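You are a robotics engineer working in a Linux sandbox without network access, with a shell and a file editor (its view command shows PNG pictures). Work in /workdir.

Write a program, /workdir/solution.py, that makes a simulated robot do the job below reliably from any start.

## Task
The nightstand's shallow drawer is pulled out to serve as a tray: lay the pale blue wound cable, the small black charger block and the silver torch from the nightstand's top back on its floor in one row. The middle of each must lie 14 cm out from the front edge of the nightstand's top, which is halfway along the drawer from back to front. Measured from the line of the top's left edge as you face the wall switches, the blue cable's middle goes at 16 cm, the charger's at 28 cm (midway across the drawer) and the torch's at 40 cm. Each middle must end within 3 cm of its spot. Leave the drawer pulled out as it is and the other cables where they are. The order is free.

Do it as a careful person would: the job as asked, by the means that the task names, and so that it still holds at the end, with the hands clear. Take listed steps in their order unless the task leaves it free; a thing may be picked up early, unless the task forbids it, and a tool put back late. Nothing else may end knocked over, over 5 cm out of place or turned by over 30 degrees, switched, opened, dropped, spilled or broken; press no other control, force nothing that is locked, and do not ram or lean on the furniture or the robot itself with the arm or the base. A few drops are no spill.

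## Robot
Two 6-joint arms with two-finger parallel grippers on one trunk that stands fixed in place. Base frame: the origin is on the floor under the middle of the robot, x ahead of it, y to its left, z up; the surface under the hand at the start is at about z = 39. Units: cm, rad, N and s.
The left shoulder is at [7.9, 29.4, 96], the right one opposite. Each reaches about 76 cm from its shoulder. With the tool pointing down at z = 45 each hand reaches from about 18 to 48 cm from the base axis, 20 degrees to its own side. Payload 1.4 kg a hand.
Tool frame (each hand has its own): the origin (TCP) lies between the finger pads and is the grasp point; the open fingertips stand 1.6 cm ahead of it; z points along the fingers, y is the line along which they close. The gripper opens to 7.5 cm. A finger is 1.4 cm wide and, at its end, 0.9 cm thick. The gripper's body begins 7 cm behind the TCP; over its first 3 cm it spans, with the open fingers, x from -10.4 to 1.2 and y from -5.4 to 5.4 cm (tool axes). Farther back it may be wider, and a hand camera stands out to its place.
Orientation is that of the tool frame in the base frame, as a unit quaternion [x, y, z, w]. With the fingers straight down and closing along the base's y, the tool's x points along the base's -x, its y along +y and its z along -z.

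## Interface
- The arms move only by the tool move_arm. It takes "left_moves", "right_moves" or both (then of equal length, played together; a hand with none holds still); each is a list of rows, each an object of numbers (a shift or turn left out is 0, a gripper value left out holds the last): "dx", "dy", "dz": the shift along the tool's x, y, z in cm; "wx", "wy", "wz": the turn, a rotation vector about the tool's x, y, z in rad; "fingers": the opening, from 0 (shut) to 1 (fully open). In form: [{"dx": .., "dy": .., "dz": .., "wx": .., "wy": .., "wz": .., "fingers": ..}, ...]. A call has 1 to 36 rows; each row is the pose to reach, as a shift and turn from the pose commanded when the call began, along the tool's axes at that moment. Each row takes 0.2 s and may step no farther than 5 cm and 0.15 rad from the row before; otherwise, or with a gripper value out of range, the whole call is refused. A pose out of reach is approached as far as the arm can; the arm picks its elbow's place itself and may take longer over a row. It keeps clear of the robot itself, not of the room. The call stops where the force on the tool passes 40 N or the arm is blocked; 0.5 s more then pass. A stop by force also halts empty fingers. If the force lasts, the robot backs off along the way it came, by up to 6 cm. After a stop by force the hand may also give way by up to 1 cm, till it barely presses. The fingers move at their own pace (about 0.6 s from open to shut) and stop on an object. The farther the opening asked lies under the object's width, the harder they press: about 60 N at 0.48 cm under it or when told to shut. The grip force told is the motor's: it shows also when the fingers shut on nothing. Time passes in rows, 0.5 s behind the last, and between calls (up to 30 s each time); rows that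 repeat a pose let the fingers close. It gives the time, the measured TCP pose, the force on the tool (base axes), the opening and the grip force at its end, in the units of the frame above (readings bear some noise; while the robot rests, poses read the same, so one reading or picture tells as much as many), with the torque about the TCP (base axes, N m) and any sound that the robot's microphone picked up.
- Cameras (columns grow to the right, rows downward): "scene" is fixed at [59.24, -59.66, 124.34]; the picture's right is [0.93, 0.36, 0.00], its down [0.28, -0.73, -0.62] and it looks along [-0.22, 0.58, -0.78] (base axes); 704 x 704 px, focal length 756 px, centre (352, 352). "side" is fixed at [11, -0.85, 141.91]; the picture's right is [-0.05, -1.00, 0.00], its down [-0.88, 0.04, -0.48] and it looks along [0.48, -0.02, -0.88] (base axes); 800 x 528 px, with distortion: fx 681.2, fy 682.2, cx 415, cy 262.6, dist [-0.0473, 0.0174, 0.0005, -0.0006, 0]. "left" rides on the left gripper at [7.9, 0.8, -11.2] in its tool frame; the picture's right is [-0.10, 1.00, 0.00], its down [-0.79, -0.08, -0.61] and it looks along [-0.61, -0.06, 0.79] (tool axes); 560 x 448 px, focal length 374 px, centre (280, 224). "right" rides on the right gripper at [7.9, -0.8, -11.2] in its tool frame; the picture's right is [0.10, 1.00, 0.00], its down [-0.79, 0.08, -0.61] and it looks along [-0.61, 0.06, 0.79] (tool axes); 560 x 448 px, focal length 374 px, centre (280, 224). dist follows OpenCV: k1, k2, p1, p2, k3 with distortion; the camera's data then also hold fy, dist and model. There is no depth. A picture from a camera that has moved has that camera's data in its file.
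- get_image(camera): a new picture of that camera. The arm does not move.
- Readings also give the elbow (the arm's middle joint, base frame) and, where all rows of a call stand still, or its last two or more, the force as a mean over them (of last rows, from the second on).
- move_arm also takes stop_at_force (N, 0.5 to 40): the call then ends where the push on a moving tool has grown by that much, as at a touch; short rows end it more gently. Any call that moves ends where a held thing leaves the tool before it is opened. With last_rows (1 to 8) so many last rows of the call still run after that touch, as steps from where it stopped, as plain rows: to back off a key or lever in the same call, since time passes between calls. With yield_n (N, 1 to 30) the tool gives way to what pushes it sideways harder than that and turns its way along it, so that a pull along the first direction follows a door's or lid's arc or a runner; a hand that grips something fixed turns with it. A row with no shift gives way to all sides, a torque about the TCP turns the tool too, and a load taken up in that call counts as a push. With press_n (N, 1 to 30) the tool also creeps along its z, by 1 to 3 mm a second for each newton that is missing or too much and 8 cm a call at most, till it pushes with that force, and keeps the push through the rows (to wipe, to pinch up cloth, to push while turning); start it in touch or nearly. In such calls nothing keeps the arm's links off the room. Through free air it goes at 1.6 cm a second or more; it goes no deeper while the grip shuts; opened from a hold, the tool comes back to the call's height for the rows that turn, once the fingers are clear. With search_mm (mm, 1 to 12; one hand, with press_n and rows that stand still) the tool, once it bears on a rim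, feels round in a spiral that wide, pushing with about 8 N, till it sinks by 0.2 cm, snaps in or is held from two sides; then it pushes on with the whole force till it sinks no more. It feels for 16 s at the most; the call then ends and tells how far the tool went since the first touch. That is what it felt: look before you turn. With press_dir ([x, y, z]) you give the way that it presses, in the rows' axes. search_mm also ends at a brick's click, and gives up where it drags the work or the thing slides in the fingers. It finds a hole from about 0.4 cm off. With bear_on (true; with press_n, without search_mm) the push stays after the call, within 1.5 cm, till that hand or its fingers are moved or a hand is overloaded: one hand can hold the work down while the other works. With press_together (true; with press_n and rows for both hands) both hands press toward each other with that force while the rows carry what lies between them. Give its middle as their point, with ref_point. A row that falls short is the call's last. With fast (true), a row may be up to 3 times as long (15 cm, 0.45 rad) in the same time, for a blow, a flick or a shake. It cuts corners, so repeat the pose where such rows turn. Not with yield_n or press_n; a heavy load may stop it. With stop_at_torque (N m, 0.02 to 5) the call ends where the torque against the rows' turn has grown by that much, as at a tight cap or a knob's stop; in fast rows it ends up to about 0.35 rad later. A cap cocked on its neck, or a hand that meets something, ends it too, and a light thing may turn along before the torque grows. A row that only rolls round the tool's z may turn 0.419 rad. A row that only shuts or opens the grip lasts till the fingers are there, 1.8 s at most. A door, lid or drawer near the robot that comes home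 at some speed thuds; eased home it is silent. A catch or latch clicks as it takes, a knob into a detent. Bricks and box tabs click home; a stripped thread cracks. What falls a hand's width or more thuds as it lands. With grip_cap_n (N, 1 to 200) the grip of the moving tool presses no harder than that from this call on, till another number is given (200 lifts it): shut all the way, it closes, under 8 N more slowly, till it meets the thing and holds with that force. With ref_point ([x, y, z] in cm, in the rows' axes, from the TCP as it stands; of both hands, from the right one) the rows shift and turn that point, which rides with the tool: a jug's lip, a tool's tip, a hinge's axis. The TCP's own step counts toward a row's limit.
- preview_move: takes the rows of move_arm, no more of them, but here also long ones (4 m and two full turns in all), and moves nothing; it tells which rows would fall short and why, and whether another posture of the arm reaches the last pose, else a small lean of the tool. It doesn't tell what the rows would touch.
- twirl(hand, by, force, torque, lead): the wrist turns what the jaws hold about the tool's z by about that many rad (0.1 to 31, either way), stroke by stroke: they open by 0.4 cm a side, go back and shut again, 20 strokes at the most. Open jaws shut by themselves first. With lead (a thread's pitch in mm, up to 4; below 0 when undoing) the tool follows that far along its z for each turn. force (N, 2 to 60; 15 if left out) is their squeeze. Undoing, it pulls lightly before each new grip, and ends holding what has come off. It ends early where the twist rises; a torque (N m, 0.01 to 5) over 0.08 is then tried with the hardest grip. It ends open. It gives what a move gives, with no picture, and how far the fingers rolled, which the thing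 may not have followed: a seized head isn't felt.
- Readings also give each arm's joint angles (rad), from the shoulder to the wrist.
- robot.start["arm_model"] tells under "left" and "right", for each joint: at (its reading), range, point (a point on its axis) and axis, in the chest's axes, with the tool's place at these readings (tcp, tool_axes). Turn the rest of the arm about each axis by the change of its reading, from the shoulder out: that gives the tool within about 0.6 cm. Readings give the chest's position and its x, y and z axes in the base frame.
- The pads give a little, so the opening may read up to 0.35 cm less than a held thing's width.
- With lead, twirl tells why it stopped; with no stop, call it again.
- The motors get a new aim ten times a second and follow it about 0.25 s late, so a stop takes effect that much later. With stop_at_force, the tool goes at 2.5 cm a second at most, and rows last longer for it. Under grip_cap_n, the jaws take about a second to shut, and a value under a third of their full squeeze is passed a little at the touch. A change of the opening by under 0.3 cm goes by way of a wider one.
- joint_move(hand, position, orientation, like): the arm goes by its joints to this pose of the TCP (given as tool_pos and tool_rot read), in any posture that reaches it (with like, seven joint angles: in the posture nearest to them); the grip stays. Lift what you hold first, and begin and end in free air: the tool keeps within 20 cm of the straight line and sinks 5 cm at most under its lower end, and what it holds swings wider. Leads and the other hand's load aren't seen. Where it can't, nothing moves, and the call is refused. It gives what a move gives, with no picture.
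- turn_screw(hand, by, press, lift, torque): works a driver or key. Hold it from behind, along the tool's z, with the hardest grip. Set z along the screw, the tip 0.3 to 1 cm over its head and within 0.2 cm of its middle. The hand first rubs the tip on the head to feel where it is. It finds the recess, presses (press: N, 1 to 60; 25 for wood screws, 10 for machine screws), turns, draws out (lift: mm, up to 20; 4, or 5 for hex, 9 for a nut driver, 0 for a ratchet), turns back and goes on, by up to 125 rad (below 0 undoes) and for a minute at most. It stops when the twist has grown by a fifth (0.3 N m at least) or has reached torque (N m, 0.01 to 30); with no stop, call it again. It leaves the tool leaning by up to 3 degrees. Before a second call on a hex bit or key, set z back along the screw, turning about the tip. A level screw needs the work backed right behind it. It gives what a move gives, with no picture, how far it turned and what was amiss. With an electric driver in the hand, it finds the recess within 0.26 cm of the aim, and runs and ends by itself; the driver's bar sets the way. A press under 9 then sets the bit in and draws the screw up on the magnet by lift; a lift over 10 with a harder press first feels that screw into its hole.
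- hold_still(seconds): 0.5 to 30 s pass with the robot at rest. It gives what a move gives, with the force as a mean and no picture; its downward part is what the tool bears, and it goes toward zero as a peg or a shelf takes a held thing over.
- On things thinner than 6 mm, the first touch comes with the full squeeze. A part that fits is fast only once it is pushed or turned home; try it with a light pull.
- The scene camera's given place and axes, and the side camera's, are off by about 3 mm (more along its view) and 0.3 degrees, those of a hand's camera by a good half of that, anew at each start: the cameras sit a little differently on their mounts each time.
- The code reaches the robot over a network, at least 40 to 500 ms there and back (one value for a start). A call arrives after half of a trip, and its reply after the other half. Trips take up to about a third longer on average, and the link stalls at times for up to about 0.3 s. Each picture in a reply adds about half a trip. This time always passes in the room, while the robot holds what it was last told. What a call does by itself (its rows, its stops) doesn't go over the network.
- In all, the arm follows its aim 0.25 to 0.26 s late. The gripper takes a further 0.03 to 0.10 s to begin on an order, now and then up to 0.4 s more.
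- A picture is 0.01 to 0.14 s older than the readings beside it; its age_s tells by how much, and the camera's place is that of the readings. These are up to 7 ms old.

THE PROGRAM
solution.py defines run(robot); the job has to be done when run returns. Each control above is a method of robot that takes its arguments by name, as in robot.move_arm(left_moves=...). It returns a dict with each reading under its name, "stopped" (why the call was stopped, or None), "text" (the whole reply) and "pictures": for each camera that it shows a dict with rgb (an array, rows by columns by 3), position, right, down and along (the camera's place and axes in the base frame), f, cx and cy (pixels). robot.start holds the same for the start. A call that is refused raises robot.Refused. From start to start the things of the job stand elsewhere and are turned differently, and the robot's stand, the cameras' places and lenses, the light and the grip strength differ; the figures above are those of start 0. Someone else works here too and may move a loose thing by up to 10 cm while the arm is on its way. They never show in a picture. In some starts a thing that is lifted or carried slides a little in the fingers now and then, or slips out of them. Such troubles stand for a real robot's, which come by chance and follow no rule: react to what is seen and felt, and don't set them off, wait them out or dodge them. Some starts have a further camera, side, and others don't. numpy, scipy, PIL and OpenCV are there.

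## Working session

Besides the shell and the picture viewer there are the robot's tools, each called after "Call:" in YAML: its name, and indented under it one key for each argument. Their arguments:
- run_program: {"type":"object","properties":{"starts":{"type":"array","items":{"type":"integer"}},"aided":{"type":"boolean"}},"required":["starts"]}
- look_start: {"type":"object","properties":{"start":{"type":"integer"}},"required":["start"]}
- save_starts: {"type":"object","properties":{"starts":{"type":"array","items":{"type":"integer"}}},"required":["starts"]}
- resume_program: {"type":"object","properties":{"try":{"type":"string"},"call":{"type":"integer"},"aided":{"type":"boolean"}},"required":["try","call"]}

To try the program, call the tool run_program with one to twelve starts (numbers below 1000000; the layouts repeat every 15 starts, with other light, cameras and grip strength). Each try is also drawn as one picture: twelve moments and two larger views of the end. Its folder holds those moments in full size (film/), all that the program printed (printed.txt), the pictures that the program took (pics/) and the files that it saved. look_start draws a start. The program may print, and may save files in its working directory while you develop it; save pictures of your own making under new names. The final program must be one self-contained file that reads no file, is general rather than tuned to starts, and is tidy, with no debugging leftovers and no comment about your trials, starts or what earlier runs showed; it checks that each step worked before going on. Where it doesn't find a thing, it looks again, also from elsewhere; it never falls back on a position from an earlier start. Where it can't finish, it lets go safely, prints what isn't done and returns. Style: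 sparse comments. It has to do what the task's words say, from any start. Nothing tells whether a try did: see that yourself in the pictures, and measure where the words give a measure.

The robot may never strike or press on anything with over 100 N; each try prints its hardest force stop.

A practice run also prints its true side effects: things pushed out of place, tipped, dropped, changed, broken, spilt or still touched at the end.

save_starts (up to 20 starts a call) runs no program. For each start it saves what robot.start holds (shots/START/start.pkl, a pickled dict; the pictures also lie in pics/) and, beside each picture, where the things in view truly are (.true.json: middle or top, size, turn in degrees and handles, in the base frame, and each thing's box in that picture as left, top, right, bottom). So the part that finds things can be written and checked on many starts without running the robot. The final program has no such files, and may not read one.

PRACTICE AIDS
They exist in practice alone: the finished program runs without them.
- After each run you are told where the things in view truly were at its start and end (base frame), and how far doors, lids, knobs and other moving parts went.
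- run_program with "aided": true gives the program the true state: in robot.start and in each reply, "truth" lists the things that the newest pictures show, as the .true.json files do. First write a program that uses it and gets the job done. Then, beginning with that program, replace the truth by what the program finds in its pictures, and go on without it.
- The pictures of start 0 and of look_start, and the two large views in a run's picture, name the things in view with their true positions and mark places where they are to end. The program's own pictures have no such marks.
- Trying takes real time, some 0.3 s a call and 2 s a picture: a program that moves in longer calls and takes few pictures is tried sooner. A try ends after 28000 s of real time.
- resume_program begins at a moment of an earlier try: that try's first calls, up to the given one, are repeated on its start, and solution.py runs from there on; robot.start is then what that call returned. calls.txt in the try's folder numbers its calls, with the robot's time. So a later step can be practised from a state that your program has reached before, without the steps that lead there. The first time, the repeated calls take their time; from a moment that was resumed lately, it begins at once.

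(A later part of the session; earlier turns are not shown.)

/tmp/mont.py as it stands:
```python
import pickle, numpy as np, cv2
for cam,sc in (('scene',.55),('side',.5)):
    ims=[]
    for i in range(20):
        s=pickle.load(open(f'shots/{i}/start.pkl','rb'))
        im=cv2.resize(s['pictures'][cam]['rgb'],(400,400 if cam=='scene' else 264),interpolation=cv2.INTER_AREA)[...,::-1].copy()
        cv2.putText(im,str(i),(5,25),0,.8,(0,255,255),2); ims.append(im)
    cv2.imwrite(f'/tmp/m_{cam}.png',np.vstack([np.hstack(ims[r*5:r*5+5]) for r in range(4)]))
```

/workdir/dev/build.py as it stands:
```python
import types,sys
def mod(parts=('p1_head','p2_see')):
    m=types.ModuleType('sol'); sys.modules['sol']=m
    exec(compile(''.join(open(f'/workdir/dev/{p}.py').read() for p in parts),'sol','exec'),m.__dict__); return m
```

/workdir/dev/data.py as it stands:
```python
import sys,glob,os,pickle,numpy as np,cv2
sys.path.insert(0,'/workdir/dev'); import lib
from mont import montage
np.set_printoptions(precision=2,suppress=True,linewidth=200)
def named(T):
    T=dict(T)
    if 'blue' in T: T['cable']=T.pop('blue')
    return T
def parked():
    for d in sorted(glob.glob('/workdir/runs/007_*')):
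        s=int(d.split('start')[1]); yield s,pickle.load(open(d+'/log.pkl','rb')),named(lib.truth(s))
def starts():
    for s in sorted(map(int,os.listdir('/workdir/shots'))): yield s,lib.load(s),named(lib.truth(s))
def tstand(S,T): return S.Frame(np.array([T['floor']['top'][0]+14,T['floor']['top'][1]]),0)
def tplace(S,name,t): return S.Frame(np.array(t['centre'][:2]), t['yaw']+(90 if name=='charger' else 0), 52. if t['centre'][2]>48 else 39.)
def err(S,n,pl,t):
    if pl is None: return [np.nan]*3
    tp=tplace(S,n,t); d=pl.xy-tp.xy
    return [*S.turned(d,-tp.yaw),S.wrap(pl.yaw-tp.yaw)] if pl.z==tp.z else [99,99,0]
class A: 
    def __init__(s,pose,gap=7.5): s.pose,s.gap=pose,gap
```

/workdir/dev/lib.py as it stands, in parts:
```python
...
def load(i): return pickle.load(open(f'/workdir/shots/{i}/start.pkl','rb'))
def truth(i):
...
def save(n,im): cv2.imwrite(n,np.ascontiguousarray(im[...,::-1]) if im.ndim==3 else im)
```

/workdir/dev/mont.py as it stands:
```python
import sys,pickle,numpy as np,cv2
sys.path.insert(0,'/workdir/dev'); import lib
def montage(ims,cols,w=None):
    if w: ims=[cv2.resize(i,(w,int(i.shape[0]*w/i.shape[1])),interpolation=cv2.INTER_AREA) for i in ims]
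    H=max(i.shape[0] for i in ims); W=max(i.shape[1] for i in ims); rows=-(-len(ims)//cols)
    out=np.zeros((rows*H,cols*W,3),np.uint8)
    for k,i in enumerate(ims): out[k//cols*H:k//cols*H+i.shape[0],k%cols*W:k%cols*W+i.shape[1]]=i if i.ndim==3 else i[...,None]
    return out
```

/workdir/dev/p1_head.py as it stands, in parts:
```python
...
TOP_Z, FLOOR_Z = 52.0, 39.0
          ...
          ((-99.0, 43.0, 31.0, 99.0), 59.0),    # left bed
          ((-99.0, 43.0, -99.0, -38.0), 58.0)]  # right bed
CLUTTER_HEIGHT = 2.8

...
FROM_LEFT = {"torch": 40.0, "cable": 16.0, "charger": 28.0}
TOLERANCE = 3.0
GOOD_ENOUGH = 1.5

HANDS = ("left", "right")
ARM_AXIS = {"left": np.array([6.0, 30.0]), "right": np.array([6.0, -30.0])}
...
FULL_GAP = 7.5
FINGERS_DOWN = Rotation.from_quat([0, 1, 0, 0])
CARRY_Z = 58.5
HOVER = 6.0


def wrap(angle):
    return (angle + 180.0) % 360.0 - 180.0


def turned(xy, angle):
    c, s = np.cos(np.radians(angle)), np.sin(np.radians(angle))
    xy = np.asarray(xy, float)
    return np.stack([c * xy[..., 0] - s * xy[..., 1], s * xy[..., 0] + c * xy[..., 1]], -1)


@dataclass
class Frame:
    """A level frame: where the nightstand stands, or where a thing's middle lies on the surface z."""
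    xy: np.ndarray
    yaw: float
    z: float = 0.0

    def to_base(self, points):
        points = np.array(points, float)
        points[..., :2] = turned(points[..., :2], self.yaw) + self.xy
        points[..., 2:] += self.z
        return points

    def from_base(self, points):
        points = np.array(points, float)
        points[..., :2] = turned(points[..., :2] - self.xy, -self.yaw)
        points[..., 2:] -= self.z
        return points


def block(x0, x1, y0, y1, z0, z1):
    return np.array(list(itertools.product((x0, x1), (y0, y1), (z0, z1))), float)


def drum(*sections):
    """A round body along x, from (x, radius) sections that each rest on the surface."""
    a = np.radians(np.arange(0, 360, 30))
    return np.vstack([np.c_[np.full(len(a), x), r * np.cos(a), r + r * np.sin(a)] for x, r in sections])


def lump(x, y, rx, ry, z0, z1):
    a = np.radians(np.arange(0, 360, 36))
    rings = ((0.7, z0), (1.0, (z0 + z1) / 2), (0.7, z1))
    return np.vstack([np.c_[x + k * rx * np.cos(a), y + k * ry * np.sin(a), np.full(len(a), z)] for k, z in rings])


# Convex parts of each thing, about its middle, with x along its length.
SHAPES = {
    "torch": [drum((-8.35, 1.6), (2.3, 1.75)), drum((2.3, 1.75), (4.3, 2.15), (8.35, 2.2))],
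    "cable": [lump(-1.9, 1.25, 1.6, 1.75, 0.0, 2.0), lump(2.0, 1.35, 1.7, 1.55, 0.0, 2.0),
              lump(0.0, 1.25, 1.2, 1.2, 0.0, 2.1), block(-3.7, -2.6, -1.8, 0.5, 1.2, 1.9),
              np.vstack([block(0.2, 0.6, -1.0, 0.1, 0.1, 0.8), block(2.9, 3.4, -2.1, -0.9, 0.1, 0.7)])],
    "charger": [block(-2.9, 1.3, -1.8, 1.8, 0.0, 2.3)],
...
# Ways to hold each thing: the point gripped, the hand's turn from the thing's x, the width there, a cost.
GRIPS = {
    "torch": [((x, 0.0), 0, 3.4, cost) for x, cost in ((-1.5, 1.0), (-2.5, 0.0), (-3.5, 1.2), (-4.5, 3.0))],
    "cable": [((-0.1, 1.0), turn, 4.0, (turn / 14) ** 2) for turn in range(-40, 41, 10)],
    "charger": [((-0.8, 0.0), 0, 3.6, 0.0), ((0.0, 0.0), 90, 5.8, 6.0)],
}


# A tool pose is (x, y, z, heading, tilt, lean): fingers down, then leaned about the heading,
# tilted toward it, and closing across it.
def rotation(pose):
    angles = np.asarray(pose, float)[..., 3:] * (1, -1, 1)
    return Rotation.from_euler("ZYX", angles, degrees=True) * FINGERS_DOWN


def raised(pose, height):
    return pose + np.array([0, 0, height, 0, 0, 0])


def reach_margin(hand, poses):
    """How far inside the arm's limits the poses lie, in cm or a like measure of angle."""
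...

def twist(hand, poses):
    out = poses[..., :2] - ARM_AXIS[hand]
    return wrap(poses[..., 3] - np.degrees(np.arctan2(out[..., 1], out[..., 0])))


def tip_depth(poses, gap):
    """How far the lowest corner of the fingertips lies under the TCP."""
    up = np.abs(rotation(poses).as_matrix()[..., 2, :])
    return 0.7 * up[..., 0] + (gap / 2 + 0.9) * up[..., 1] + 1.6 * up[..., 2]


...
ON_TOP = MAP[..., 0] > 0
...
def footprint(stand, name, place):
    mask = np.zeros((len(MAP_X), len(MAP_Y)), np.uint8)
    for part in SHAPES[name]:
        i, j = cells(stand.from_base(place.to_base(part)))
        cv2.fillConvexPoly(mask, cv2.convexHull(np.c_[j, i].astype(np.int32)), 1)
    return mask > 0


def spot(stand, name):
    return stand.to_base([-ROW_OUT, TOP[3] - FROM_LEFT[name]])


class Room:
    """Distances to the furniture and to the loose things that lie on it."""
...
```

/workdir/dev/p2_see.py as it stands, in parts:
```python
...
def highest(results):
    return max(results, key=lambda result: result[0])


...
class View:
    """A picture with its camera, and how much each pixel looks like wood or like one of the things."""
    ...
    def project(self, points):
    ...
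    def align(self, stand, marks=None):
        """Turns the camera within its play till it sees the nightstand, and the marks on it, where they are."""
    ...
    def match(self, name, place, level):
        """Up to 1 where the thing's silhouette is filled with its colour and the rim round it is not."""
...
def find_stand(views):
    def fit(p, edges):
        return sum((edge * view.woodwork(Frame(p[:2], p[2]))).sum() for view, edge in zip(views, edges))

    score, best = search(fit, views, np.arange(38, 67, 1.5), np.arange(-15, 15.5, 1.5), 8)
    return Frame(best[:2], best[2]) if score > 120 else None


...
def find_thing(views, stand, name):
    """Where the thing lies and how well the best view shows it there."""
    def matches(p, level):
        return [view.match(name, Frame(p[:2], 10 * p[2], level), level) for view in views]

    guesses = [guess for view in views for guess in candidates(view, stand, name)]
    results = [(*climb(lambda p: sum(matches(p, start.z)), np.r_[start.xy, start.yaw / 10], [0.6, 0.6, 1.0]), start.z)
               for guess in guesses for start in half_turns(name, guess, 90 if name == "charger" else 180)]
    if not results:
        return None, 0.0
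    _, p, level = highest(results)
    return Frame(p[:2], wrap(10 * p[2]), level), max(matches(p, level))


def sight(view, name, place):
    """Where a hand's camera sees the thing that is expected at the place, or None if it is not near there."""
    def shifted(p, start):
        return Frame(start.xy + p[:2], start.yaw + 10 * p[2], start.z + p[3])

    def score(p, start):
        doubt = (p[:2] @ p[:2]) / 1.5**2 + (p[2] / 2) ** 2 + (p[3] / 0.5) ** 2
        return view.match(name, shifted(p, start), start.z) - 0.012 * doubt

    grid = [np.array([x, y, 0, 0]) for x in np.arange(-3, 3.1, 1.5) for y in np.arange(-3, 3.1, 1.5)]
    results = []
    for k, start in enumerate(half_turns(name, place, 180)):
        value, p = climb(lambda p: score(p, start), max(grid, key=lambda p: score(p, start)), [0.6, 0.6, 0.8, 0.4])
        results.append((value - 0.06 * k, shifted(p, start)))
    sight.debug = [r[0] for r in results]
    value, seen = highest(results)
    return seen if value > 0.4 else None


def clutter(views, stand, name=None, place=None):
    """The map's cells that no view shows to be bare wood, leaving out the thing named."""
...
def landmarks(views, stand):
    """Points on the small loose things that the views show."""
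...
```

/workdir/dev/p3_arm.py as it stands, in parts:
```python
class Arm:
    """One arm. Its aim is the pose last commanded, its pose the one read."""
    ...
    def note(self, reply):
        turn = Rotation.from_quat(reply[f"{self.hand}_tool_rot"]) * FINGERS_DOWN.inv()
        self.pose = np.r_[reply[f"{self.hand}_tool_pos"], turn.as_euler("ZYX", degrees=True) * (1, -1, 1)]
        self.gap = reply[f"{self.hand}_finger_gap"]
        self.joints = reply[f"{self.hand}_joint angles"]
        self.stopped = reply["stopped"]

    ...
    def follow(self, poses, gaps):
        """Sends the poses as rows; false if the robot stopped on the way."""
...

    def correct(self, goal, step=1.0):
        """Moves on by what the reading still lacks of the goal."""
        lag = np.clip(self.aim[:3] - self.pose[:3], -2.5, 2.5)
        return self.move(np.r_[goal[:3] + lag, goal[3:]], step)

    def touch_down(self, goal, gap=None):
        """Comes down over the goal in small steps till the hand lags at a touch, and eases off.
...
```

View /workdir/start0/pics/000_scene.png

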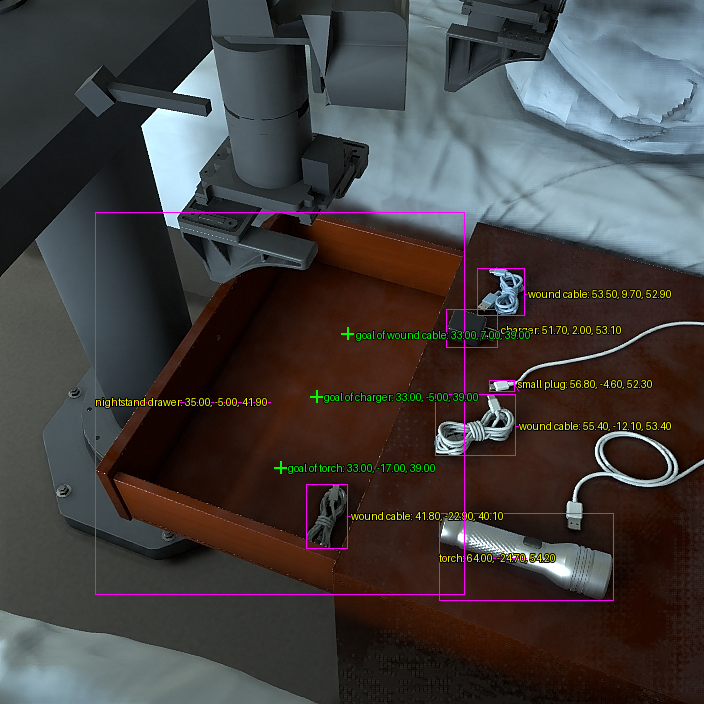

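```bash
cd /workdir/dev; python - <<'E'
import re
s=open('p1_head.py').read()
old=s[s.index('GRIPS = {'):s.index('# A tool pose is')]
new='''GRIPS = {
    "torch": [((x, 0.0), turn, 3.4 + abs(turn) / 25, cost + (turn / 7) ** 2) for turn in (-15, 0, 15)
              for x, cost in ((-1.5, 1.0), (-2.5, 0.0), (-3.5, 1.2), (-4.5, 3.0), (-6.5, 14.0))],
    "cable": [((-0.1, 1.0), turn, 4.0 + (turn / 44) ** 2, (turn / 14) ** 2) for turn in range(-60, 61, 10)],
    "charger": [((-0.8, 0.0), turn, 3.6 + abs(turn) / 22, (turn / 10) ** 2) for turn in range(-30, 31, 10)]
    + [((0.0, 0.0), turn, 5.8, 10.0) for turn in (80, 90, 100)],
}
LEANS = {"torch": range(-21, 22, 7), "cable": range(-8, 9, 4), "charger": range(-8, 9, 4)}


'''
s=s.replace(old,new)
old=s[s.index('@dataclass\nclass Grasp'):]
new='''@dataclass
class Grasp:
    hand: str
    pose: np.ndarray
    gap: float
    held: Frame  # how the thing lies once the fingers have squared it
    cost: float


def grasps(room, name, place):
    """Reachable ways to take the thing, best first."""
    found = []
    slants = np.array(list(itertools.product(range(-16, 57, 4), LEANS[name])), float)
    for (point, turn, width, cost), flip, hand in itertools.product(GRIPS[name], (0, 180), HANDS):
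        squared = place.yaw + wrap(2 * turn - 180 * (turn > 70)) / 2
        held = Frame(place.to_base(point) - turned(point, squared), squared, place.z)
        for gap in sorted({min(width + spare, FULL_GAP) for spare in (1.6, 2.4, 3.2)}):
            poses = np.c_[np.tile([*place.to_base(point), 0, wrap(place.yaw + turn + flip)], (len(slants), 1)), slants]
            poses[:, 2] = place.z + 0.25 + tip_depth(poses, gap)
            margin = np.minimum(reach_margin(hand, poses), reach_margin(hand, raised(poses, HOVER)))
            poses, margin = poses[margin > 0.2], margin[margin > 0.2]
            if not len(poses):
                continue
            crowding = room.crowding(poses, gap)
            costs = (cost + (poses[:, 4] / 20) ** 2 + 8 * (poses[:, 5] / max(LEANS[name])) ** 2
                     + 2 * np.maximum(1.2 - margin, 0) + (twist(hand, poses) / 90) ** 2
                     + 8 * crowding + 1.2 * (width + 3.2 - gap))
            found += [Grasp(hand, poses[i], gap, held, costs[i]) for i in np.argsort(costs)[:3] if crowding[i] < 1.3]
    return sorted(found, key=lambda grasp: grasp.cost)


def best_release(room, name, grasp):
    """The cost and tool pose that lay the thing, held so, on its spot or else as near as there is room."""
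    held = grasp.held
    steps = (0, 0.7, -0.7, 2, -2, 4, -4, 6, -6)
    options = np.array(list(itertools.product(steps, steps, range(-180, 180, 10))), float)
    middles, turns = spot(room.stand, name) + options[:, :2], options[:, 2]
    poses = np.tile(raised(grasp.pose, FLOOR_Z - held.z), (len(options), 1))
    poses[:, :2] = middles + turned(grasp.pose[:2] - held.xy, turns)
    poses[:, 3] = wrap(poses[:, 3] + turns)
    margin = np.minimum(reach_margin(grasp.hand, poses),
                        reach_margin(grasp.hand, raised(poses, CARRY_Z - FLOOR_Z - 2)))
    keep = margin > 0.3
    if not keep.any():
        return np.inf, None
    poses, middles, turns, margin = poses[keep], middles[keep], turns[keep], margin[keep]
    hull = cv2.convexHull(np.vstack(SHAPES[name])[:, :2].astype(np.float32))[:, 0]
    outline = np.vstack([hull, (hull + np.roll(hull, 1, axis=0)) / 2])
    squeeze = room.squeeze(middles[:, None] + turned(outline[None], (held.yaw + turns)[:, None]))
    crowding = room.crowding(poses, grasp.gap)
    off = np.linalg.norm(options[keep, :2], axis=1)
    askew = np.sin(np.radians(held.yaw + turns - room.stand.yaw)) ** 2 * (name == "torch")
    row_cost = 2 * off + 14 * askew
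    detour_cost = (5 if held.z == TOP_Z else 12) + 0.3 * off + askew
    costs = (np.where(off < 1.2, row_cost, detour_cost) + 12 * crowding + 4 * squeeze
             + 2 * np.maximum(1.2 - margin, 0) + (twist(grasp.hand, poses) / 90) ** 2 + np.abs(turns) / 90)
    costs[(crowding > 1.2) | (squeeze > 1.7)] = np.inf
    return costs.min(), poses[costs.argmin()]


def plan(room, name, place):
    best, least = None, np.inf
    for grasp in grasps(room, name, place)[:25]:
        if grasp.cost >= least:
            break
        cost, release = best_release(room, name, grasp)
        if grasp.cost + cost < least:
            best, least = (grasp, release), grasp.cost + cost
    return best


'''
s=s.replace(old,new)
s=s.replace("squared = place.yaw + wrap(2 * turn - 180 * (turn > 70)) / 2","squared = place.yaw + (turn if turn < 70 else turn - 90)")
open('p1_head.py','w').write(s)
E
cat > tplan.py <<'E'
from data import *
import build,time; S=build.mod(); 
def room_for(stand,T,name,V,place):
    return S.Room(stand,S.clutter(V,stand,name,place))
ims=[]
for i in range(15):
    St=lib.load(i); T=named(lib.truth(i)); stand=tstand(S,T)
    print('start',i,stand.xy,'cams',np.round(St['pictures']['scene']['position']),np.round(St['pictures']['side']['position']))
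    other=np.zeros(S.ON_TOP.shape,bool)
    T['dark']=dict(centre=[*stand.to_base([-5.2,-17.9]),40.1],size=[10.2,3.5,2.2],yaw=-90)
    for n in ('white','dark','small plug','wide plug'):
        if n in T:
            t=T[n]; S.SHAPES['_']=[S.lump(0,0,t['size'][0]/2,t['size'][1]/2,0,1)]; other|=S.footprint(stand,'_',tplace(S,n,t)); del S.SHAPES['_']
    P={n:tplace(S,n,T[n]) for n in S.SHAPES}
    for name in ('torch','cable','charger'):
        for k in range(3):
            place=P[name]; t=time.time(); m=other.copy()
            for n in P:
                if n!=name: m|=S.footprint(stand,n,P[n])
            room=S.Room(stand,m); p=S.plan(room,name,place)
            if p is None: print('  ',name,'NO PLAN'); break
            g,rel=p; turn=S.wrap(rel[3]-g.pose[3]); xy=rel[:2]-S.turned(g.pose[:2]-g.held.xy,turn)
            P[name]=S.Frame(xy,g.held.yaw+turn,39.); off=xy-S.spot(stand,name)
            print('  ',name[:5],g.hand[0],g.pose[3:].round(),'sq',round(g.held.yaw-place.yaw),'gap %.1f c %.1f rel %.1f'%(g.gap,g.cost,S.best_release(room,name,g)[0]),'yaw',round(S.wrap(P[name].yaw)),off.round(1))
            if np.linalg.norm(off)<1.2: break
E
time python tplan.py
```

```text
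start 0 [47. -5.] cams [ 59. -60. 124.] [ 11.  -1. 142.]
   torch r [ 0. 28.  0.] sq 0 gap 6.6 c 2.0 rel 7.6 yaw 40 [4. 4.]
   torch r [40.  4.  0.] sq 0 gap 6.6 c 1.7 rel 3.6 yaw 30 [0. 0.]
   cable l [-76.  20.   4.] sq 10 gap 7.3 c 3.9 rel 0.4 yaw -36 [0. 0.]
   charg l [ 0. 24.  0.] sq 0 gap 6.8 c 1.6 rel 0.6 yaw -50 [0. 0.]
start 1 [47.  0.] cams [ 61. -72. 106.] [ 59.   8. 146.]
   torch r [ 0. 28.  0.] sq 0 gap 6.6 c 2.0 rel 7.6 yaw 40 [4. 4.]
   torch r [40.  4.  0.] sq 0 gap 6.6 c 1.7 rel 3.6 yaw 30 [0. 0.]
   cable l [13.  4.  0.] sq 0 gap 7.2 c 0.1 rel 0.3 yaw 13 [0. 0.]
   charg l [ 0. 16.  0.] sq 0 gap 6.8 c 0.7 rel 0.5 yaw -40 [0. 0.]
start 2 [47.   5.1] cams [ 41. -60. 122.] [ 60.   5. 147.]
   torch r [ 0. 36.  0.] sq 0 gap 6.6 c 3.3 rel 7.6 yaw 40 [4. 4.]
   torch r [40.  4.  0.] sq 0 gap 6.6 c 1.7 rel 3.6 yaw 30 [0. 0.]
   cable l [45. 12.  0.] sq 0 gap 7.2 c 0.7 rel 0.5 yaw -165 [0. 0.]
   charg l [ 0. 12.  0.] sq 0 gap 6.8 c 0.4 rel 0.4 yaw -30 [0. 0.]
start 3 [47.  0.] cams [ 62. -75. 109.] [ 70. -24. 144.]
   torch r [ 0. 44.  0.] sq 0 gap 6.6 c 6.2 rel 7.6 yaw 40 [4. 4.]
   torch r [40.  4.  0.] sq 0 gap 6.6 c 1.7 rel 3.6 yaw 30 [0. 0.]
   cable l [28.  4.  0.] sq 0 gap 7.2 c 0.3 rel 0.4 yaw 8 [0. 0.]
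   charg l [ 0. 16.  0.] sq 0 gap 6.8 c 0.7 rel 0.5 yaw -40 [0. 0.]
start 4 [52.  0.] cams [ 42. -70. 107.] [ 36.   6. 145.]
   torch r [ 0. 36.  0.] sq 0 gap 6.6 c 3.3 rel 7.6 yaw 40 [4. 4.]
   torch r [40.  8.  0.] sq 0 gap 6.6 c 1.4 rel 5.8 yaw 40 [0. 0.]
   cable l [-67.  16.   4.] sq 10 gap 7.3 c 4.2 rel 0.3 yaw 133 [0. 0.]
   charg l [ 0. 28.  0.] sq 0 gap 6.8 c 2.0 rel 0.6 yaw -50 [0. 0.]
start 5 [47.  5.] cams [ 64. -60. 117.] [ 69.   3. 144.]
   torch r [ 0. 36.  0.] sq 0 gap 6.6 c 3.3 rel 7.6 yaw 40 [4. 4.]
   torch r [40.  4.  0.] sq 0 gap 6.6 c 1.7 rel 3.6 yaw 30 [0. 0.]
   cable l [-78.  16.   0.] sq 0 gap 7.2 c 1.2 rel 0.6 yaw -28 [0. 0.]
   charg l [ 0. 12.  0.] sq 0 gap 6.8 c 0.4 rel 0.4 yaw -30 [0. 0.]
start 6 [52. -5.] cams [ 55. -69. 121.] [ 52.  -1. 148.]
   torch r [ 0. 36.  0.] sq 0 gap 6.6 c 4.0 rel 7.6 yaw 40 [4. 4.]
   torch r [40.  4.  0.] sq 0 gap 6.6 c 1.7 rel 3.6 yaw 30 [0. 0.]
   cable l [-14.  28.   0.] sq 0 gap 7.2 c 2.0 rel 1.2 yaw -144 [0. 0.]
   charg l [ 0. 36.  0.] sq 0 gap 6.8 c 3.3 rel 0.6 yaw -50 [0. 0.]
start 7 [52.  0.] cams [ 38. -69. 112.] [ 77.   2. 141.]
   torch r [ 0. 40.  0.] sq 0 gap 6.6 c 4.0 rel 7.6 yaw 40 [4. 4.]
   torch r [40.  8.  0.] sq 0 gap 6.6 c 1.4 rel 5.8 yaw 40 [0. 0.]
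   cable l [-52.  24.   0.] sq 0 gap 7.2 c 1.9 rel 1.6 yaw -142 [0. 0.]
   charg l [ 0. 28.  0.] sq 0 gap 6.8 c 2.0 rel 0.6 yaw -50 [0. 0.]
start 8 [47.  5.] cams [ 67. -41. 129.] [ 58.  19. 146.]
   torch r [ 0. 32.  0.] sq 0 gap 6.6 c 3.2 rel 7.6 yaw 40 [4. 4.]
   torch r [40.  4.  0.] sq 0 gap 6.6 c 1.7 rel 3.6 yaw 30 [0. 0.]
   cable l [-55.   8.   0.] sq 0 gap 7.2 c 0.4 rel 0.1 yaw 125 [0. 0.]
   charg l [ 0. 12.  0.] sq 0 gap 6.8 c 0.4 rel 0.4 yaw -30 [0. 0.]
start 9 [52.  5.] cams [ 36.  87. 147.] [ 29.   0. 144.]
   torch r [ 0. 32.  0.] sq 0 gap 6.6 c 2.8 rel 7.6 yaw 40 [4. 4.]
   torch r [40. 12.  0.] sq 0 gap 6.6 c 0.9 rel 7.4 yaw 40 [0.  0.7]
   cable l [-40.  20.   0.] sq 10 gap 7.3 c 2.6 rel 0.0 yaw 140 [0. 0.]
   charg l [ 0. 24.  0.] sq 0 gap 6.8 c 1.5 rel 0.6 yaw -50 [0. 0.]
start 10 [52.  0.] cams [ 71. -61. 121.] [ 71.   7. 145.]
   torch r [ 0. 44.  0.] sq 0 gap 6.6 c 6.1 rel 7.6 yaw 40 [4. 4.]
   torch r [40.  8.  0.] sq 0 gap 6.6 c 1.4 rel 5.8 yaw 40 [0. 0.]
   cable l [-10.  20.   0.] sq 0 gap 7.2 c 1.0 rel 0.2 yaw -30 [0. 0.]
   charg l [ 0. 28.  0.] sq 0 gap 6.8 c 2.0 rel 0.6 yaw -50 [0. 0.]
start 11 [47. -5.] cams [ 50.  60. 116.] [ 51.  -2. 147.]
   torch r [ 0. 24.  0.] sq 0 gap 6.6 c 1.4 rel 7.2 yaw 40 [2. 4.]
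   torch r [40.  0.  0.] sq 0 gap 6.6 c 0.0 rel 3.3 yaw 20 [0.  0.7]
   cable l [-131.   -4.    4.] sq -10 gap 7.3 c 4.0 rel 0.8 yaw -81 [0. 0.]
   charg l [ 0. 24.  0.] sq 0 gap 6.8 c 1.6 rel 0.6 yaw -50 [0. 0.]
start 12 [52.  5.] cams [ 36. -85. 142.] [ 34.  -8. 146.]
   torch r [ 0. 44.  0.] sq 0 gap 6.6 c 5.1 rel 7.6 yaw 40 [4. 4.]
   torch r [40. 12.  0.] sq 0 gap 6.6 c 0.9 rel 7.4 yaw 40 [0.  0.7]
   cable l [-85.  20.   4.] sq 10 gap 7.3 c 5.3 rel 0.5 yaw 135 [0. 0.]
   charg l [ 0. 24.  0.] sq 0 gap 6.8 c 1.5 rel 0.6 yaw -50 [0. 0.]
start 13 [52. -5.] cams [ 32. -54. 131.] [ 72. -31. 177.]
   torch r [ 0. 44.  0.] sq 0 gap 6.6 c 4.9 rel 7.6 yaw 40 [4. 4.]
   torch r [40.  4.  0.] sq 0 gap 6.6 c 1.7 rel 3.6 yaw 30 [0. 0.]
   cable l [ 0. 20.  0.] sq 0 gap 7.2 c 1.0 rel 0.4 yaw 140 [0. 0.]
   charg l [ 0. 36.  0.] sq 0 gap 6.8 c 3.3 rel 0.6 yaw -50 [0. 0.]
start 14 [57.  0.] cams [ 75. -61. 114.] [ 50. -16. 145.]
   torch r [ 0. 40.  0.] sq 0 gap 6.6 c 4.2 rel 7.6 yaw 40 [4. 4.]
   torch r [40. 12. -7.] sq 0 gap 6.6 c 2.5 rel 11.5 yaw 50 [0.  0.7]
   cable l [-53.  36.   4.] sq 30 gap 7.5 c 10.2 rel 1.8 yaw 47 [0. 0.]
   charg l [-10.  40.   0.] sq -10 gap 7.3 c 5.3 rel 0.5 yaw -50 [0. 0.]
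real	1m6.350s
user	1m3.937s
sys	0m2.436s
```

```bash
cd /workdir/dev; python - <<'E'
from data import *
P=np.array([[s,*St['pictures']['scene']['position'],*St['pictures']['side']['position']] for s,St,T in starts()])
print(P[np.argsort(P[:,1])][:14].round()); print(P[:,1:].min(0),P[:,1:].max(0))
St=lib.load(0)
for h in ('left','right'): print([j['range'] for j in St['arm_model'][h]['joints']] if 'joints' in St['arm_model'][h] else St['arm_model'][h])
print(St.keys())
E
```

```text
[[731017.     14.    -58.    118.     69.      3.    144.]
 [  1012.     18.    -66.    110.     46.     -8.    147.]
 [  1001.     18.    -70.    116.     58.     -9.    146.]
 [731005.     26.     67.    111.     60.      1.    148.]
 [731002.     27.    -97.    131.     72.    -14.    142.]
 [    13.     32.    -54.    131.     72.    -31.    177.]
 [731003.     32.     78.    105.     29.     -9.    146.]
 [  1008.     32.     53.    132.     70.     -3.    147.]
 [731001.     33.    -78.    110.     70.     22.    177.]
 [     9.     36.     87.    147.     29.      0.    144.]
 [  1013.     36.     79.    104.     62.      9.    145.]
 [    12.     36.    -85.    142.     34.     -8.    146.]
 [     7.     38.    -69.    112.     77.      2.    141.]
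 [731013.     38.    -79.    106.     69.     -7.    147.]]
[  14.29 -108.28  103.23   11.    -33.37  141.05] [ 83.7   86.77 153.44  84.94  22.86 217.  ]
{'at': [0.31015, 0.78714, 0.0, 1.49906, 0.84875, 1.57743, 0.30945], 'range': [[-2.58309, 3.01942], [-1.53589, 2.05949], [0.0, 0.0], [0.03491, 3.05433], [-1.53589, 1.53589], [0.03491, 3.10669], [-2.05949, 2.05949]], 'point': [[6.0, 30.0, -4.09], [7.9, 29.39, 0.0], [7.9, 29.39, 0.0], [25.71, 23.68, 18.64], [47.07, 16.83, 7.09], [50.88, 15.62, -0.28], [47.14, 16.84, -3.84]], 'axis': [[0.0, 0.0, -1.0], [0.3052, 0.9523, 0.0], [0.0, 0.0, 0.0], [0.3052, 0.9523, 0.0], [0.3052, 0.9523, 0.0], [0.9523, -0.3052, 0.0065], [-0.0082, -0.0043, 1.0]], 'slides': [False, False, False, False, False, False, False], 'tcp': [42.85, 16.9, -16.97], 'tool_axes': [[-1.0, 0.0008, -0.0082], [0.0008, 1.0, 0.0044], [0.0082, 0.0043, -1.0]]}
{'at': [0.29618, 0.42551, 0.0, 1.97711, 0.73409, 1.56608, 0.29688], 'range': [[-2.58309, 3.01942], [-1.53589, 2.05949], [0.0, 0.0], [0.03491, 3.05433], [-1.53589, 1.53589], [0.03491, 3.10669], [-2.05949, 2.05949]], 'point': [[6.0, -30.0, -4.09], [7.91, -29.41, 0.0], [7.91, -29.41, 0.0], [18.34, -26.23, 24.05], [38.36, -20.13, 9.97], [42.17, -18.96, 2.59], [38.41, -20.1, -0.95]], 'axis': [[0.0, 0.0, 1.0], [-0.2918, 0.9565, 0.0], [0.0, 0.0, 0.0], [-0.2918, 0.9565, 0.0], [-0.2918, 0.9565, 0.0], [-0.9565, -0.2918, -0.0048], [0.0033, 0.0059, -1.0]], 'slides': [False, False, False, False, False, False, False], 'tcp': [34.05, -20.02, -14.07], 'tool_axes': [[-1.0, 0.0008, -0.0033], [0.0008, 1.0, 0.0059], [0.0033, 0.0059, -1.0]]}
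dict_keys(['stopped', 'text', 'time', 'left_tool_pos', 'left_tool_rot', 'left_ft_force', 'left_wrist_torque', 'left_finger_gap', 'left_finger_force', 'left_joint angles', 'left_elbow', 'right_tool_pos', 'right_tool_rot', 'right_ft_force', 'right_wrist_torque', 'right_finger_gap', 'right_finger_force', 'right_joint angles', 'right_elbow', 'chest position', 'chest axes', 'pictures', 'arm_model'])
```

```bash
cd /workdir/dev; python - <<'E'
from data import *
import build; S=build.mod()
C=np.array([[*St['chest position'],*St['arm_model']['left']['point'][0]] for s,St,T in starts()]); print(C.min(0),C.max(0))
ims=[]
for s,L,T in parked():
    if s not in (1001,1013,1015): continue
    st=tstand(S,T)
    for e in (L[0],L[1],L[3]):
        v=S.View(e['pic']); im=lib.gam(e['pic']['rgb'],.7).copy()
        for b,col in ((S.block(-10,43,35,60,59,80),(255,0,0)),(S.block(0,43,-28,28,52,52),(0,255,0))):
            p=v.project(st.to_base(b)).astype(int)
            for i in range(8):
                for j in range(i):
                    if (b[i]!=b[j]).sum()==1: cv2.line(im,tuple(p[i].tolist()),tuple(p[j].tolist()),col,1)
        ims.append(cv2.resize(im,(int(im.shape[1]*380/im.shape[0]),380)))
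lib.save('/tmp/a.png',montage(ims,3))
E
```

```text
[-0.02 -0.02 95.97  6.   30.   -4.09] [ 0.03  0.02 96.03  6.   30.   -4.09]
```

View /tmp/a.png

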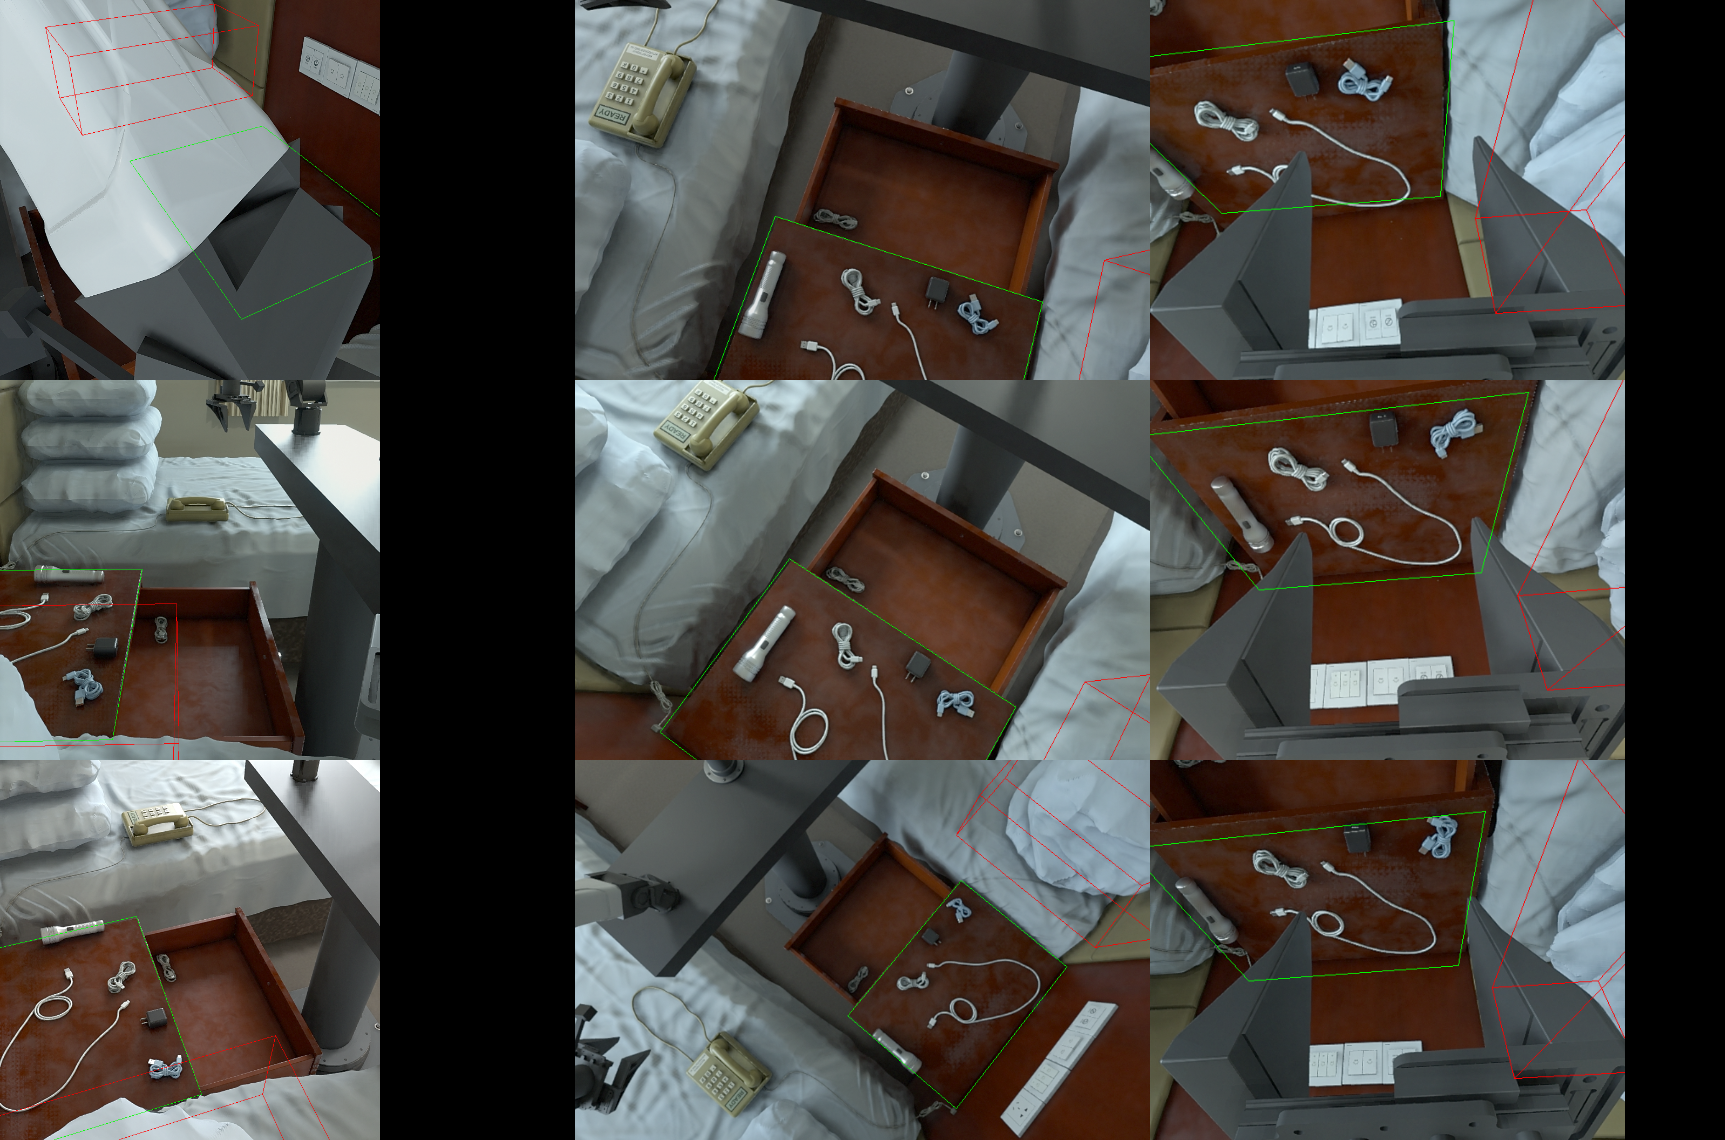

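```bash
cd /workdir/dev; python - <<'E'
s=open('p1_head.py').read()
s=s.replace('''          ((-99.0, 43.0, -99.0, -38.0), 58.0)]  # right bed
''','''          ((-99.0, 43.0, -99.0, -38.0), 58.0),  # right bed
          ((0.0, 43.0, 35.0, 99.0), 82.0), ((0.0, 43.0, -99.0, -42.0), 105.0)]  # pillows
''')
s=s.replace("CARRY_Z = 58.5\nHOVER = 6.0\n","MAX_TILT = 52\nCARRY_Z, TRAVEL_Z, STATION_Z = 60.0, 63.0, 86.0\nHOVER, CLOSE = 6.0, 2.6\n")
s=s.replace("range(-16, 57, 4)","range(-16, MAX_TILT + 1, 4)")
s=s.replace('''def twist(hand, poses):''','''def reachable(hand, pose):
    """The pose with its tilt changed as little as brings it within reach."""
    poses = pose + np.outer([0, 2, -2, 4, -4, 6, -6, 8, -8], [0, 0, 0, 0, 1, 0])
    poses = poses[poses[:, 4] <= MAX_TILT]
    return poses[np.argmax(np.minimum(reach_margin(hand, poses), 0.2))]


def twist(hand, poses):''')
open('p1_head.py','w').write(s)
s=open('p2_see.py').read()
s=s.replace("    sight.debug = [r[0] for r in results]\n","")
open('p2_see.py','w').write(s.rstrip('\n')+'\n\n\n')
s=open('p3_arm.py').read()
s=s[:s.index('    def correct(')]+'''    def touch_down(self, goal):
        """Comes down on the goal in small steps till the hand lags at a touch, and eases off.

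        Gives the height of the touch over the goal, or None if the arm was stopped.
        """
        lag = self.pose[2] - self.aim[2]
        for height in (1.7, 1.1, 0.7, 0.3, -0.1, -0.5, -0.9):
            step = self.pose[2] - goal[2] - height
            if step < 0.2:
                continue
            target = raised(self.aim, -min(step, 1.0))
            if height > 0.5:
                target[:2] += np.clip(0.8 * (goal[:2] - self.pose[:2]), -0.8, 0.8)
            before = self.pose[2], self.aim[2]
            if not self.move(target, 0.5):
                return None
            sunk, asked = before[0] - self.pose[2], before[1] - self.aim[2]
            if sunk < 0.4 * asked and self.pose[2] - self.aim[2] > lag + 0.2:
                break
            lag = self.pose[2] - self.aim[2] if sunk > 0.85 * asked else lag
        touch = self.pose[2] - goal[2]
        self.rise(self.pose[2] + 0.3)
        return touch

    def set_gap(self, gap):
        share = np.minimum(np.arange(1, 9) / 6, 1)
        return self.follow(np.tile(self.aim, (len(share), 1)), self.gap + (gap - self.gap) * share)

    def rise(self, z, step=3.0):
        return self.aim[2] >= z or self.move(raised(self.aim, z - self.aim[2]), step)

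    def carry(self, goal, z):
        """Lifts the load till it reads that height, takes it over the goal and sets it down."""
        if not self.rise(z + 1, 1.5):
            return False
        if self.pose[2] < z - 0.3 and not self.rise(self.aim[2] + z - self.pose[2], 1.5):
            return False
        return (self.move(raised(goal, self.aim[2] - goal[2]), 2.5) and self.move(raised(goal, CLOSE + 1), 2.0)
                and self.touch_down(goal) is not None)

    def station(self, bearing):
        bearing *= 1 if self.hand == "left" else -1
        return np.r_[ARM_AXIS[self.hand] + turned([32.0, 0.0], bearing), STATION_Z, bearing, 0.0, 0.0]

    def swing(self, bearing):
        """Goes by the joints, which also makes the aim known again after a stop."""
        goal = self.station(bearing)
        self.note(self.robot.joint_move(hand=self.hand, position=goal[:3].tolist(),
                                        orientation=rotation(goal).as_quat().tolist(), like=list(self.joints)))
        self.aim = self.pose.copy() if self.stopped else goal
        self.parked = bool(bearing) and not self.stopped
        return not self.stopped

    def park(self):
        """Swings the open hand out of the fixed cameras' sight."""
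        if not self.parked:
            self.rise(self.aim[2] + 3 if self.aim[2] < TRAVEL_Z else 0, 1.5)
            self.rise(TRAVEL_Z)
            self.move(self.station(0), gap=FULL_GAP)
            self.swing(100)

    def go_over(self, pose):
        if not (self.swing(0) if self.parked else self.rise(TRAVEL_Z)):
            return False
        high = raised(pose, max(TRAVEL_Z - pose[2], 1.0))
        return self.move(high, gap=FULL_GAP) and self.move(pose, 3.0)


'''
open('p3_arm.py','w').write(s)
E
cat > p4_job.py <<'E'
class Job:
    def __init__(self, robot):
        self.robot = robot
        self.arms = {hand: Arm(robot, hand) for hand in HANDS}
        self.stand = None
        self.views = []
        self.places = {}
        self.doubted = {}
        self.lifts = dict.fromkeys(FROM_LEFT, 0)

    def view(self, camera):
        return View(self.robot.get_image(camera=camera)["pictures"][camera], self.arms.get(camera))

    def overviews(self, arm):
        """The drawer and the top, seen from above by the hand's camera."""
        arm.swing(0)
        y = 14.0 if arm.hand == "left" else -14.0
        views = [self.view(arm.hand) for tilt in (-10, 18) if arm.move(np.array([35.0, y, 87.0, 0, tilt, 0]))]
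        arm.park()
        return views

    def survey(self, thorough):
        """Finds the nightstand and the things with the fixed cameras and, if thorough, with the hands' too."""
        for arm in self.arms.values():
            arm.park()
        fixed = [self.view(camera) for camera in ("scene", "side") if camera in self.robot.start["pictures"]]
        moving = [view for arm in self.arms.values() for view in self.overviews(arm)] if thorough else []
        self.stand = self.stand or find_stand(fixed) or find_stand(fixed + moving)
        self.places = {}
        if self.stand:
            self.views = [view.align(self.stand) for view in fixed]
            marks = landmarks(self.views, self.stand)
            self.views += [view.align(self.stand, marks) for view in moving]
            self.places = {name: find_thing(self.views, self.stand, name) for name in FROM_LEFT}

    def miss(self, name):
        """How far the thing lies from its spot, if it is seen on the drawer's floor."""
        place = self.places.get(name)
        return np.linalg.norm(place.xy - spot(self.stand, name)) if place and place.z == FLOOR_Z else np.inf

    def todo(self):
        return [name for name in FROM_LEFT if self.miss(name) > min(GOOD_ENOUGH + 0.2 * self.lifts[name], 2.3)]

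    def approach(self, name, place, grasp):
        """Brings the open hand round the thing; gives the shift that its camera called for, or None."""
        arm, shift, seen = self.arms[grasp.hand], np.zeros(2), place
        point = place.from_base(grasp.pose[:2])
        # A large shift may mean that the thing was moved, so it is trusted only after a second survey.
        confirmed = name in self.doubted and np.linalg.norm(self.doubted[name] - place.xy) < 1.0
        self.doubted[name] = place.xy
        if not arm.go_over(raised(grasp.pose, HOVER)):
            return None
        for height in (CLOSE + 1, CLOSE):
            seen = sight(self.view(arm.hand), name, Frame(seen.xy, seen.yaw, place.z))
            if seen is None or abs(wrap(seen.yaw - place.yaw)) > 25:
                print(f"The {name} does not lie as the survey showed.")
                return None
            shift = seen.to_base(point) - grasp.pose[:2]
            if np.linalg.norm(shift) > (5.0 if confirmed else 3.0):
                print(f"The {name} lies {np.linalg.norm(shift):.1f} cm from where the survey showed it.")
                return None
            pose = reachable(arm.hand, grasp.pose + np.r_[shift, 0, 0, 0, 0])
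            if not (arm.move(raised(pose, arm.aim[2] - pose[2]), 1.0, grasp.gap)
                    and arm.move(raised(pose, height), 1.0)):
                return None
        touch = arm.touch_down(pose)
        if touch is None or touch > 1.0:
            print(f"The fingers met something above the {name}.")
            return None
        return pose

    def transfer(self, name, grasp, release):
        """Takes the thing to the release pose; false if it was not taken up."""
        arm, place = self.arms[grasp.hand], self.places[name]
        pose = self.approach(name, place, grasp)
        if pose is None:
            return False
        # The arm's own error, as seen at the grasp, turns with it round its axis.
        swing = twist(arm.hand, pose) - pose[3] - twist(arm.hand, release) + release[3]
        shift = turned(pose[:2] - grasp.pose[:2], swing)
        release = reachable(arm.hand, release + np.r_[shift, 0, 0, pose[4] - grasp.pose[4], 0])
        near = place.z == FLOOR_Z and abs(wrap(release[3] - pose[3])) < 35 and np.linalg.norm((release - pose)[:2]) < 9
        arm.set_gap(0)
        taken = arm.gap > THINNEST_GRIP
        if taken:
            self.lifts[name] += 1
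            del self.doubted[name]
            if not arm.carry(release, pose[2] + 5 if near else CARRY_Z) and arm.gap > THINNEST_GRIP:
                print(f"The way is blocked: the {name} goes back.")
                arm.carry(pose, CARRY_Z)
        else:
            print(f"The fingers missed the {name}.")
        arm.set_gap(grasp.gap)
        return taken

    def next_move(self, names):
        for name in names:
            place = self.places.get(name)
            found = place and plan(Room(self.stand, clutter(self.views, self.stand, name, place)), name, place)
            if found:
                return name, *found
        return None

    def work(self):
        failures = 0
        for _ in range(ROUNDS):
            thorough = failures > 1
            self.survey(thorough)
            todo = self.todo()
            if not todo:
                return
            move = self.next_move(todo if thorough else todo[:1])
            if move:
                failures = 0 if self.transfer(*move) else failures + 1
            else:
                failures += 2
            if failures > 7:
                break
        self.survey(True)


def run(robot):
    job = Job(robot)
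    job.work()
    for name in FROM_LEFT:
        print(name, job.miss(name))
E
python - <<'E'
s=open('/workdir/dev/p1_head.py').read()
s=s.replace("GOOD_ENOUGH = 1.5\n","GOOD_ENOUGH = 1.3\nROUNDS = 20\nTHINNEST_GRIP = 1.9\n")
open('/workdir/dev/p1_head.py','w').write(s)
s=open('/workdir/dev/p2_see.py').read()
s=s.replace('''    """Where the thing lies and how well the best view shows it there."""''','''    """Where the thing lies, or None if no view shows it well."""''')
s=s.replace('''        return None, 0.0
    _, p, level = highest(results)
    return Frame(p[:2], wrap(10 * p[2]), level), max(matches(p, level))''','''        return None
    _, p, level = highest(results)
    return Frame(p[:2], wrap(10 * p[2]), level) if max(matches(p, level)) > 0.5 else None''')
open('/workdir/dev/p2_see.py','w').write(s)
E
cat > t_find.py <<'E'
from data import *
import build,time; S=build.mod(); R={}
def ev(s,V,T,st,tagx=''):
    for v in V: v.align(st)
    for tag,vs in (('both',V),('scene',V[:1])):
      for n in S.SHAPES:
        if n not in T: continue
        pl=S.find_thing(vs,st,n); e=err(S,n,pl,T[n]); R.setdefault((tag,n,T[n]['centre'][2]>48),[]).append(e)
        if not(np.hypot(*e[:2])<1.0 and abs(e[2])<25): print(s,tagx,tag,n,np.round(e,1),None if pl is None else np.round([v.match(n,pl,pl.z) for v in vs],2))
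for s,L,T in parked(): ev(s,[S.View(e['pic']) for e in L[:2]],T,tstand(S,T))
for s in (3,6,14):
    L=[e for e in pickle.load(open(f'/workdir/runs/004_start{s}/log.pkl','rb')) if e['tag']=='survey']
    for k,(a,b) in enumerate(list(zip(L[::2],L[1::2]))): ev(s,[S.View(a['pic']),S.View(b['pic'])],b['truth'],tstand(S,lib.truth(s)),k)
for k,a in R.items():
    a=np.array(a); print(k,len(a),'med',np.nanmedian(a,0),'mad',np.nanmedian(abs(a-np.nanmedian(a,0)),0))
E
time python t_find.py
```

```text
1001  scene torch [nan nan nan] None
1001  scene cable [nan nan nan] None
1001  scene charger [99 99  0] [0.53]
1005  scene charger [nan nan nan] None
1006  scene torch [nan nan nan] None
1008  scene torch [   0.    -0.  -177.7] [0.64]
1012  scene torch [nan nan nan] None
1012  scene cable [nan nan nan] None
1012  scene charger [99 99  0] [0.58]
1013  scene torch [  0.5  -1.7 179.5] [0.86]
1013  scene charger [ -0.7  -0.  -91.5] [0.8]
1015  scene torch [nan nan nan] None
1018  scene torch [nan nan nan] None
3 4 scene charger [ -1.    0.2 166. ] [0.75]
6 9 scene charger [ -1.5  -0.3 167.1] [0.71]
6 10 scene charger [ -1.4   0.  -91. ] [0.76]
14 8 scene charger [ -1.2  -0.1 175.7] [0.77]
14 10 scene charger [ -1.2   0.  173.2] [0.76]
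14 11 scene charger [ -1.1  -0.  174.3] [0.76]
('both', 'torch', True) 16 med [-0.05 -0.07  0.59] mad [0.11 0.08 0.38]
('both', 'cable', True) 25 med [ 0.16 -0.28 -0.86] mad [0.1  0.09 1.29]
('both', 'charger', True) 32 med [ 0.13  0.13 -1.07] mad [0.13 0.05 0.59]
('scene', 'torch', True) 16 med [ 0.02 -0.04  0.88] mad [0.16 0.35 0.74]
('scene', 'cable', True) 25 med [ 0.25 -0.35 -2.12] mad [0.15 0.09 1.42]
('scene', 'charger', True) 32 med [0.09 0.24 0.  ] mad [0.3  0.24 1.74]
('both', 'torch', False) 24 med [0.02 0.13 0.41] mad [0.12 0.09 0.48]
('scene', 'torch', False) 24 med [-0.08  0.47 -0.89] mad [0.1  0.11 1.64]
('both', 'cable', False) 15 med [ 0.12 -0.55 -0.7 ] mad [0.33 0.12 1.71]
('scene', 'cable', False) 15 med [ 0.22 -0.44  1.44] mad [0.35 0.24 3.32]
('both', 'charger', False) 8 med [-0.47  0.01 -2.67] mad [0.05 0.13 0.85]
('scene', 'charger', False) 8 med [ -1.15  -0.06 166.52] mad [0.19 0.08 8.46]
real	2m31.545s
user	2m29.638s
sys	0m1.:00s
```

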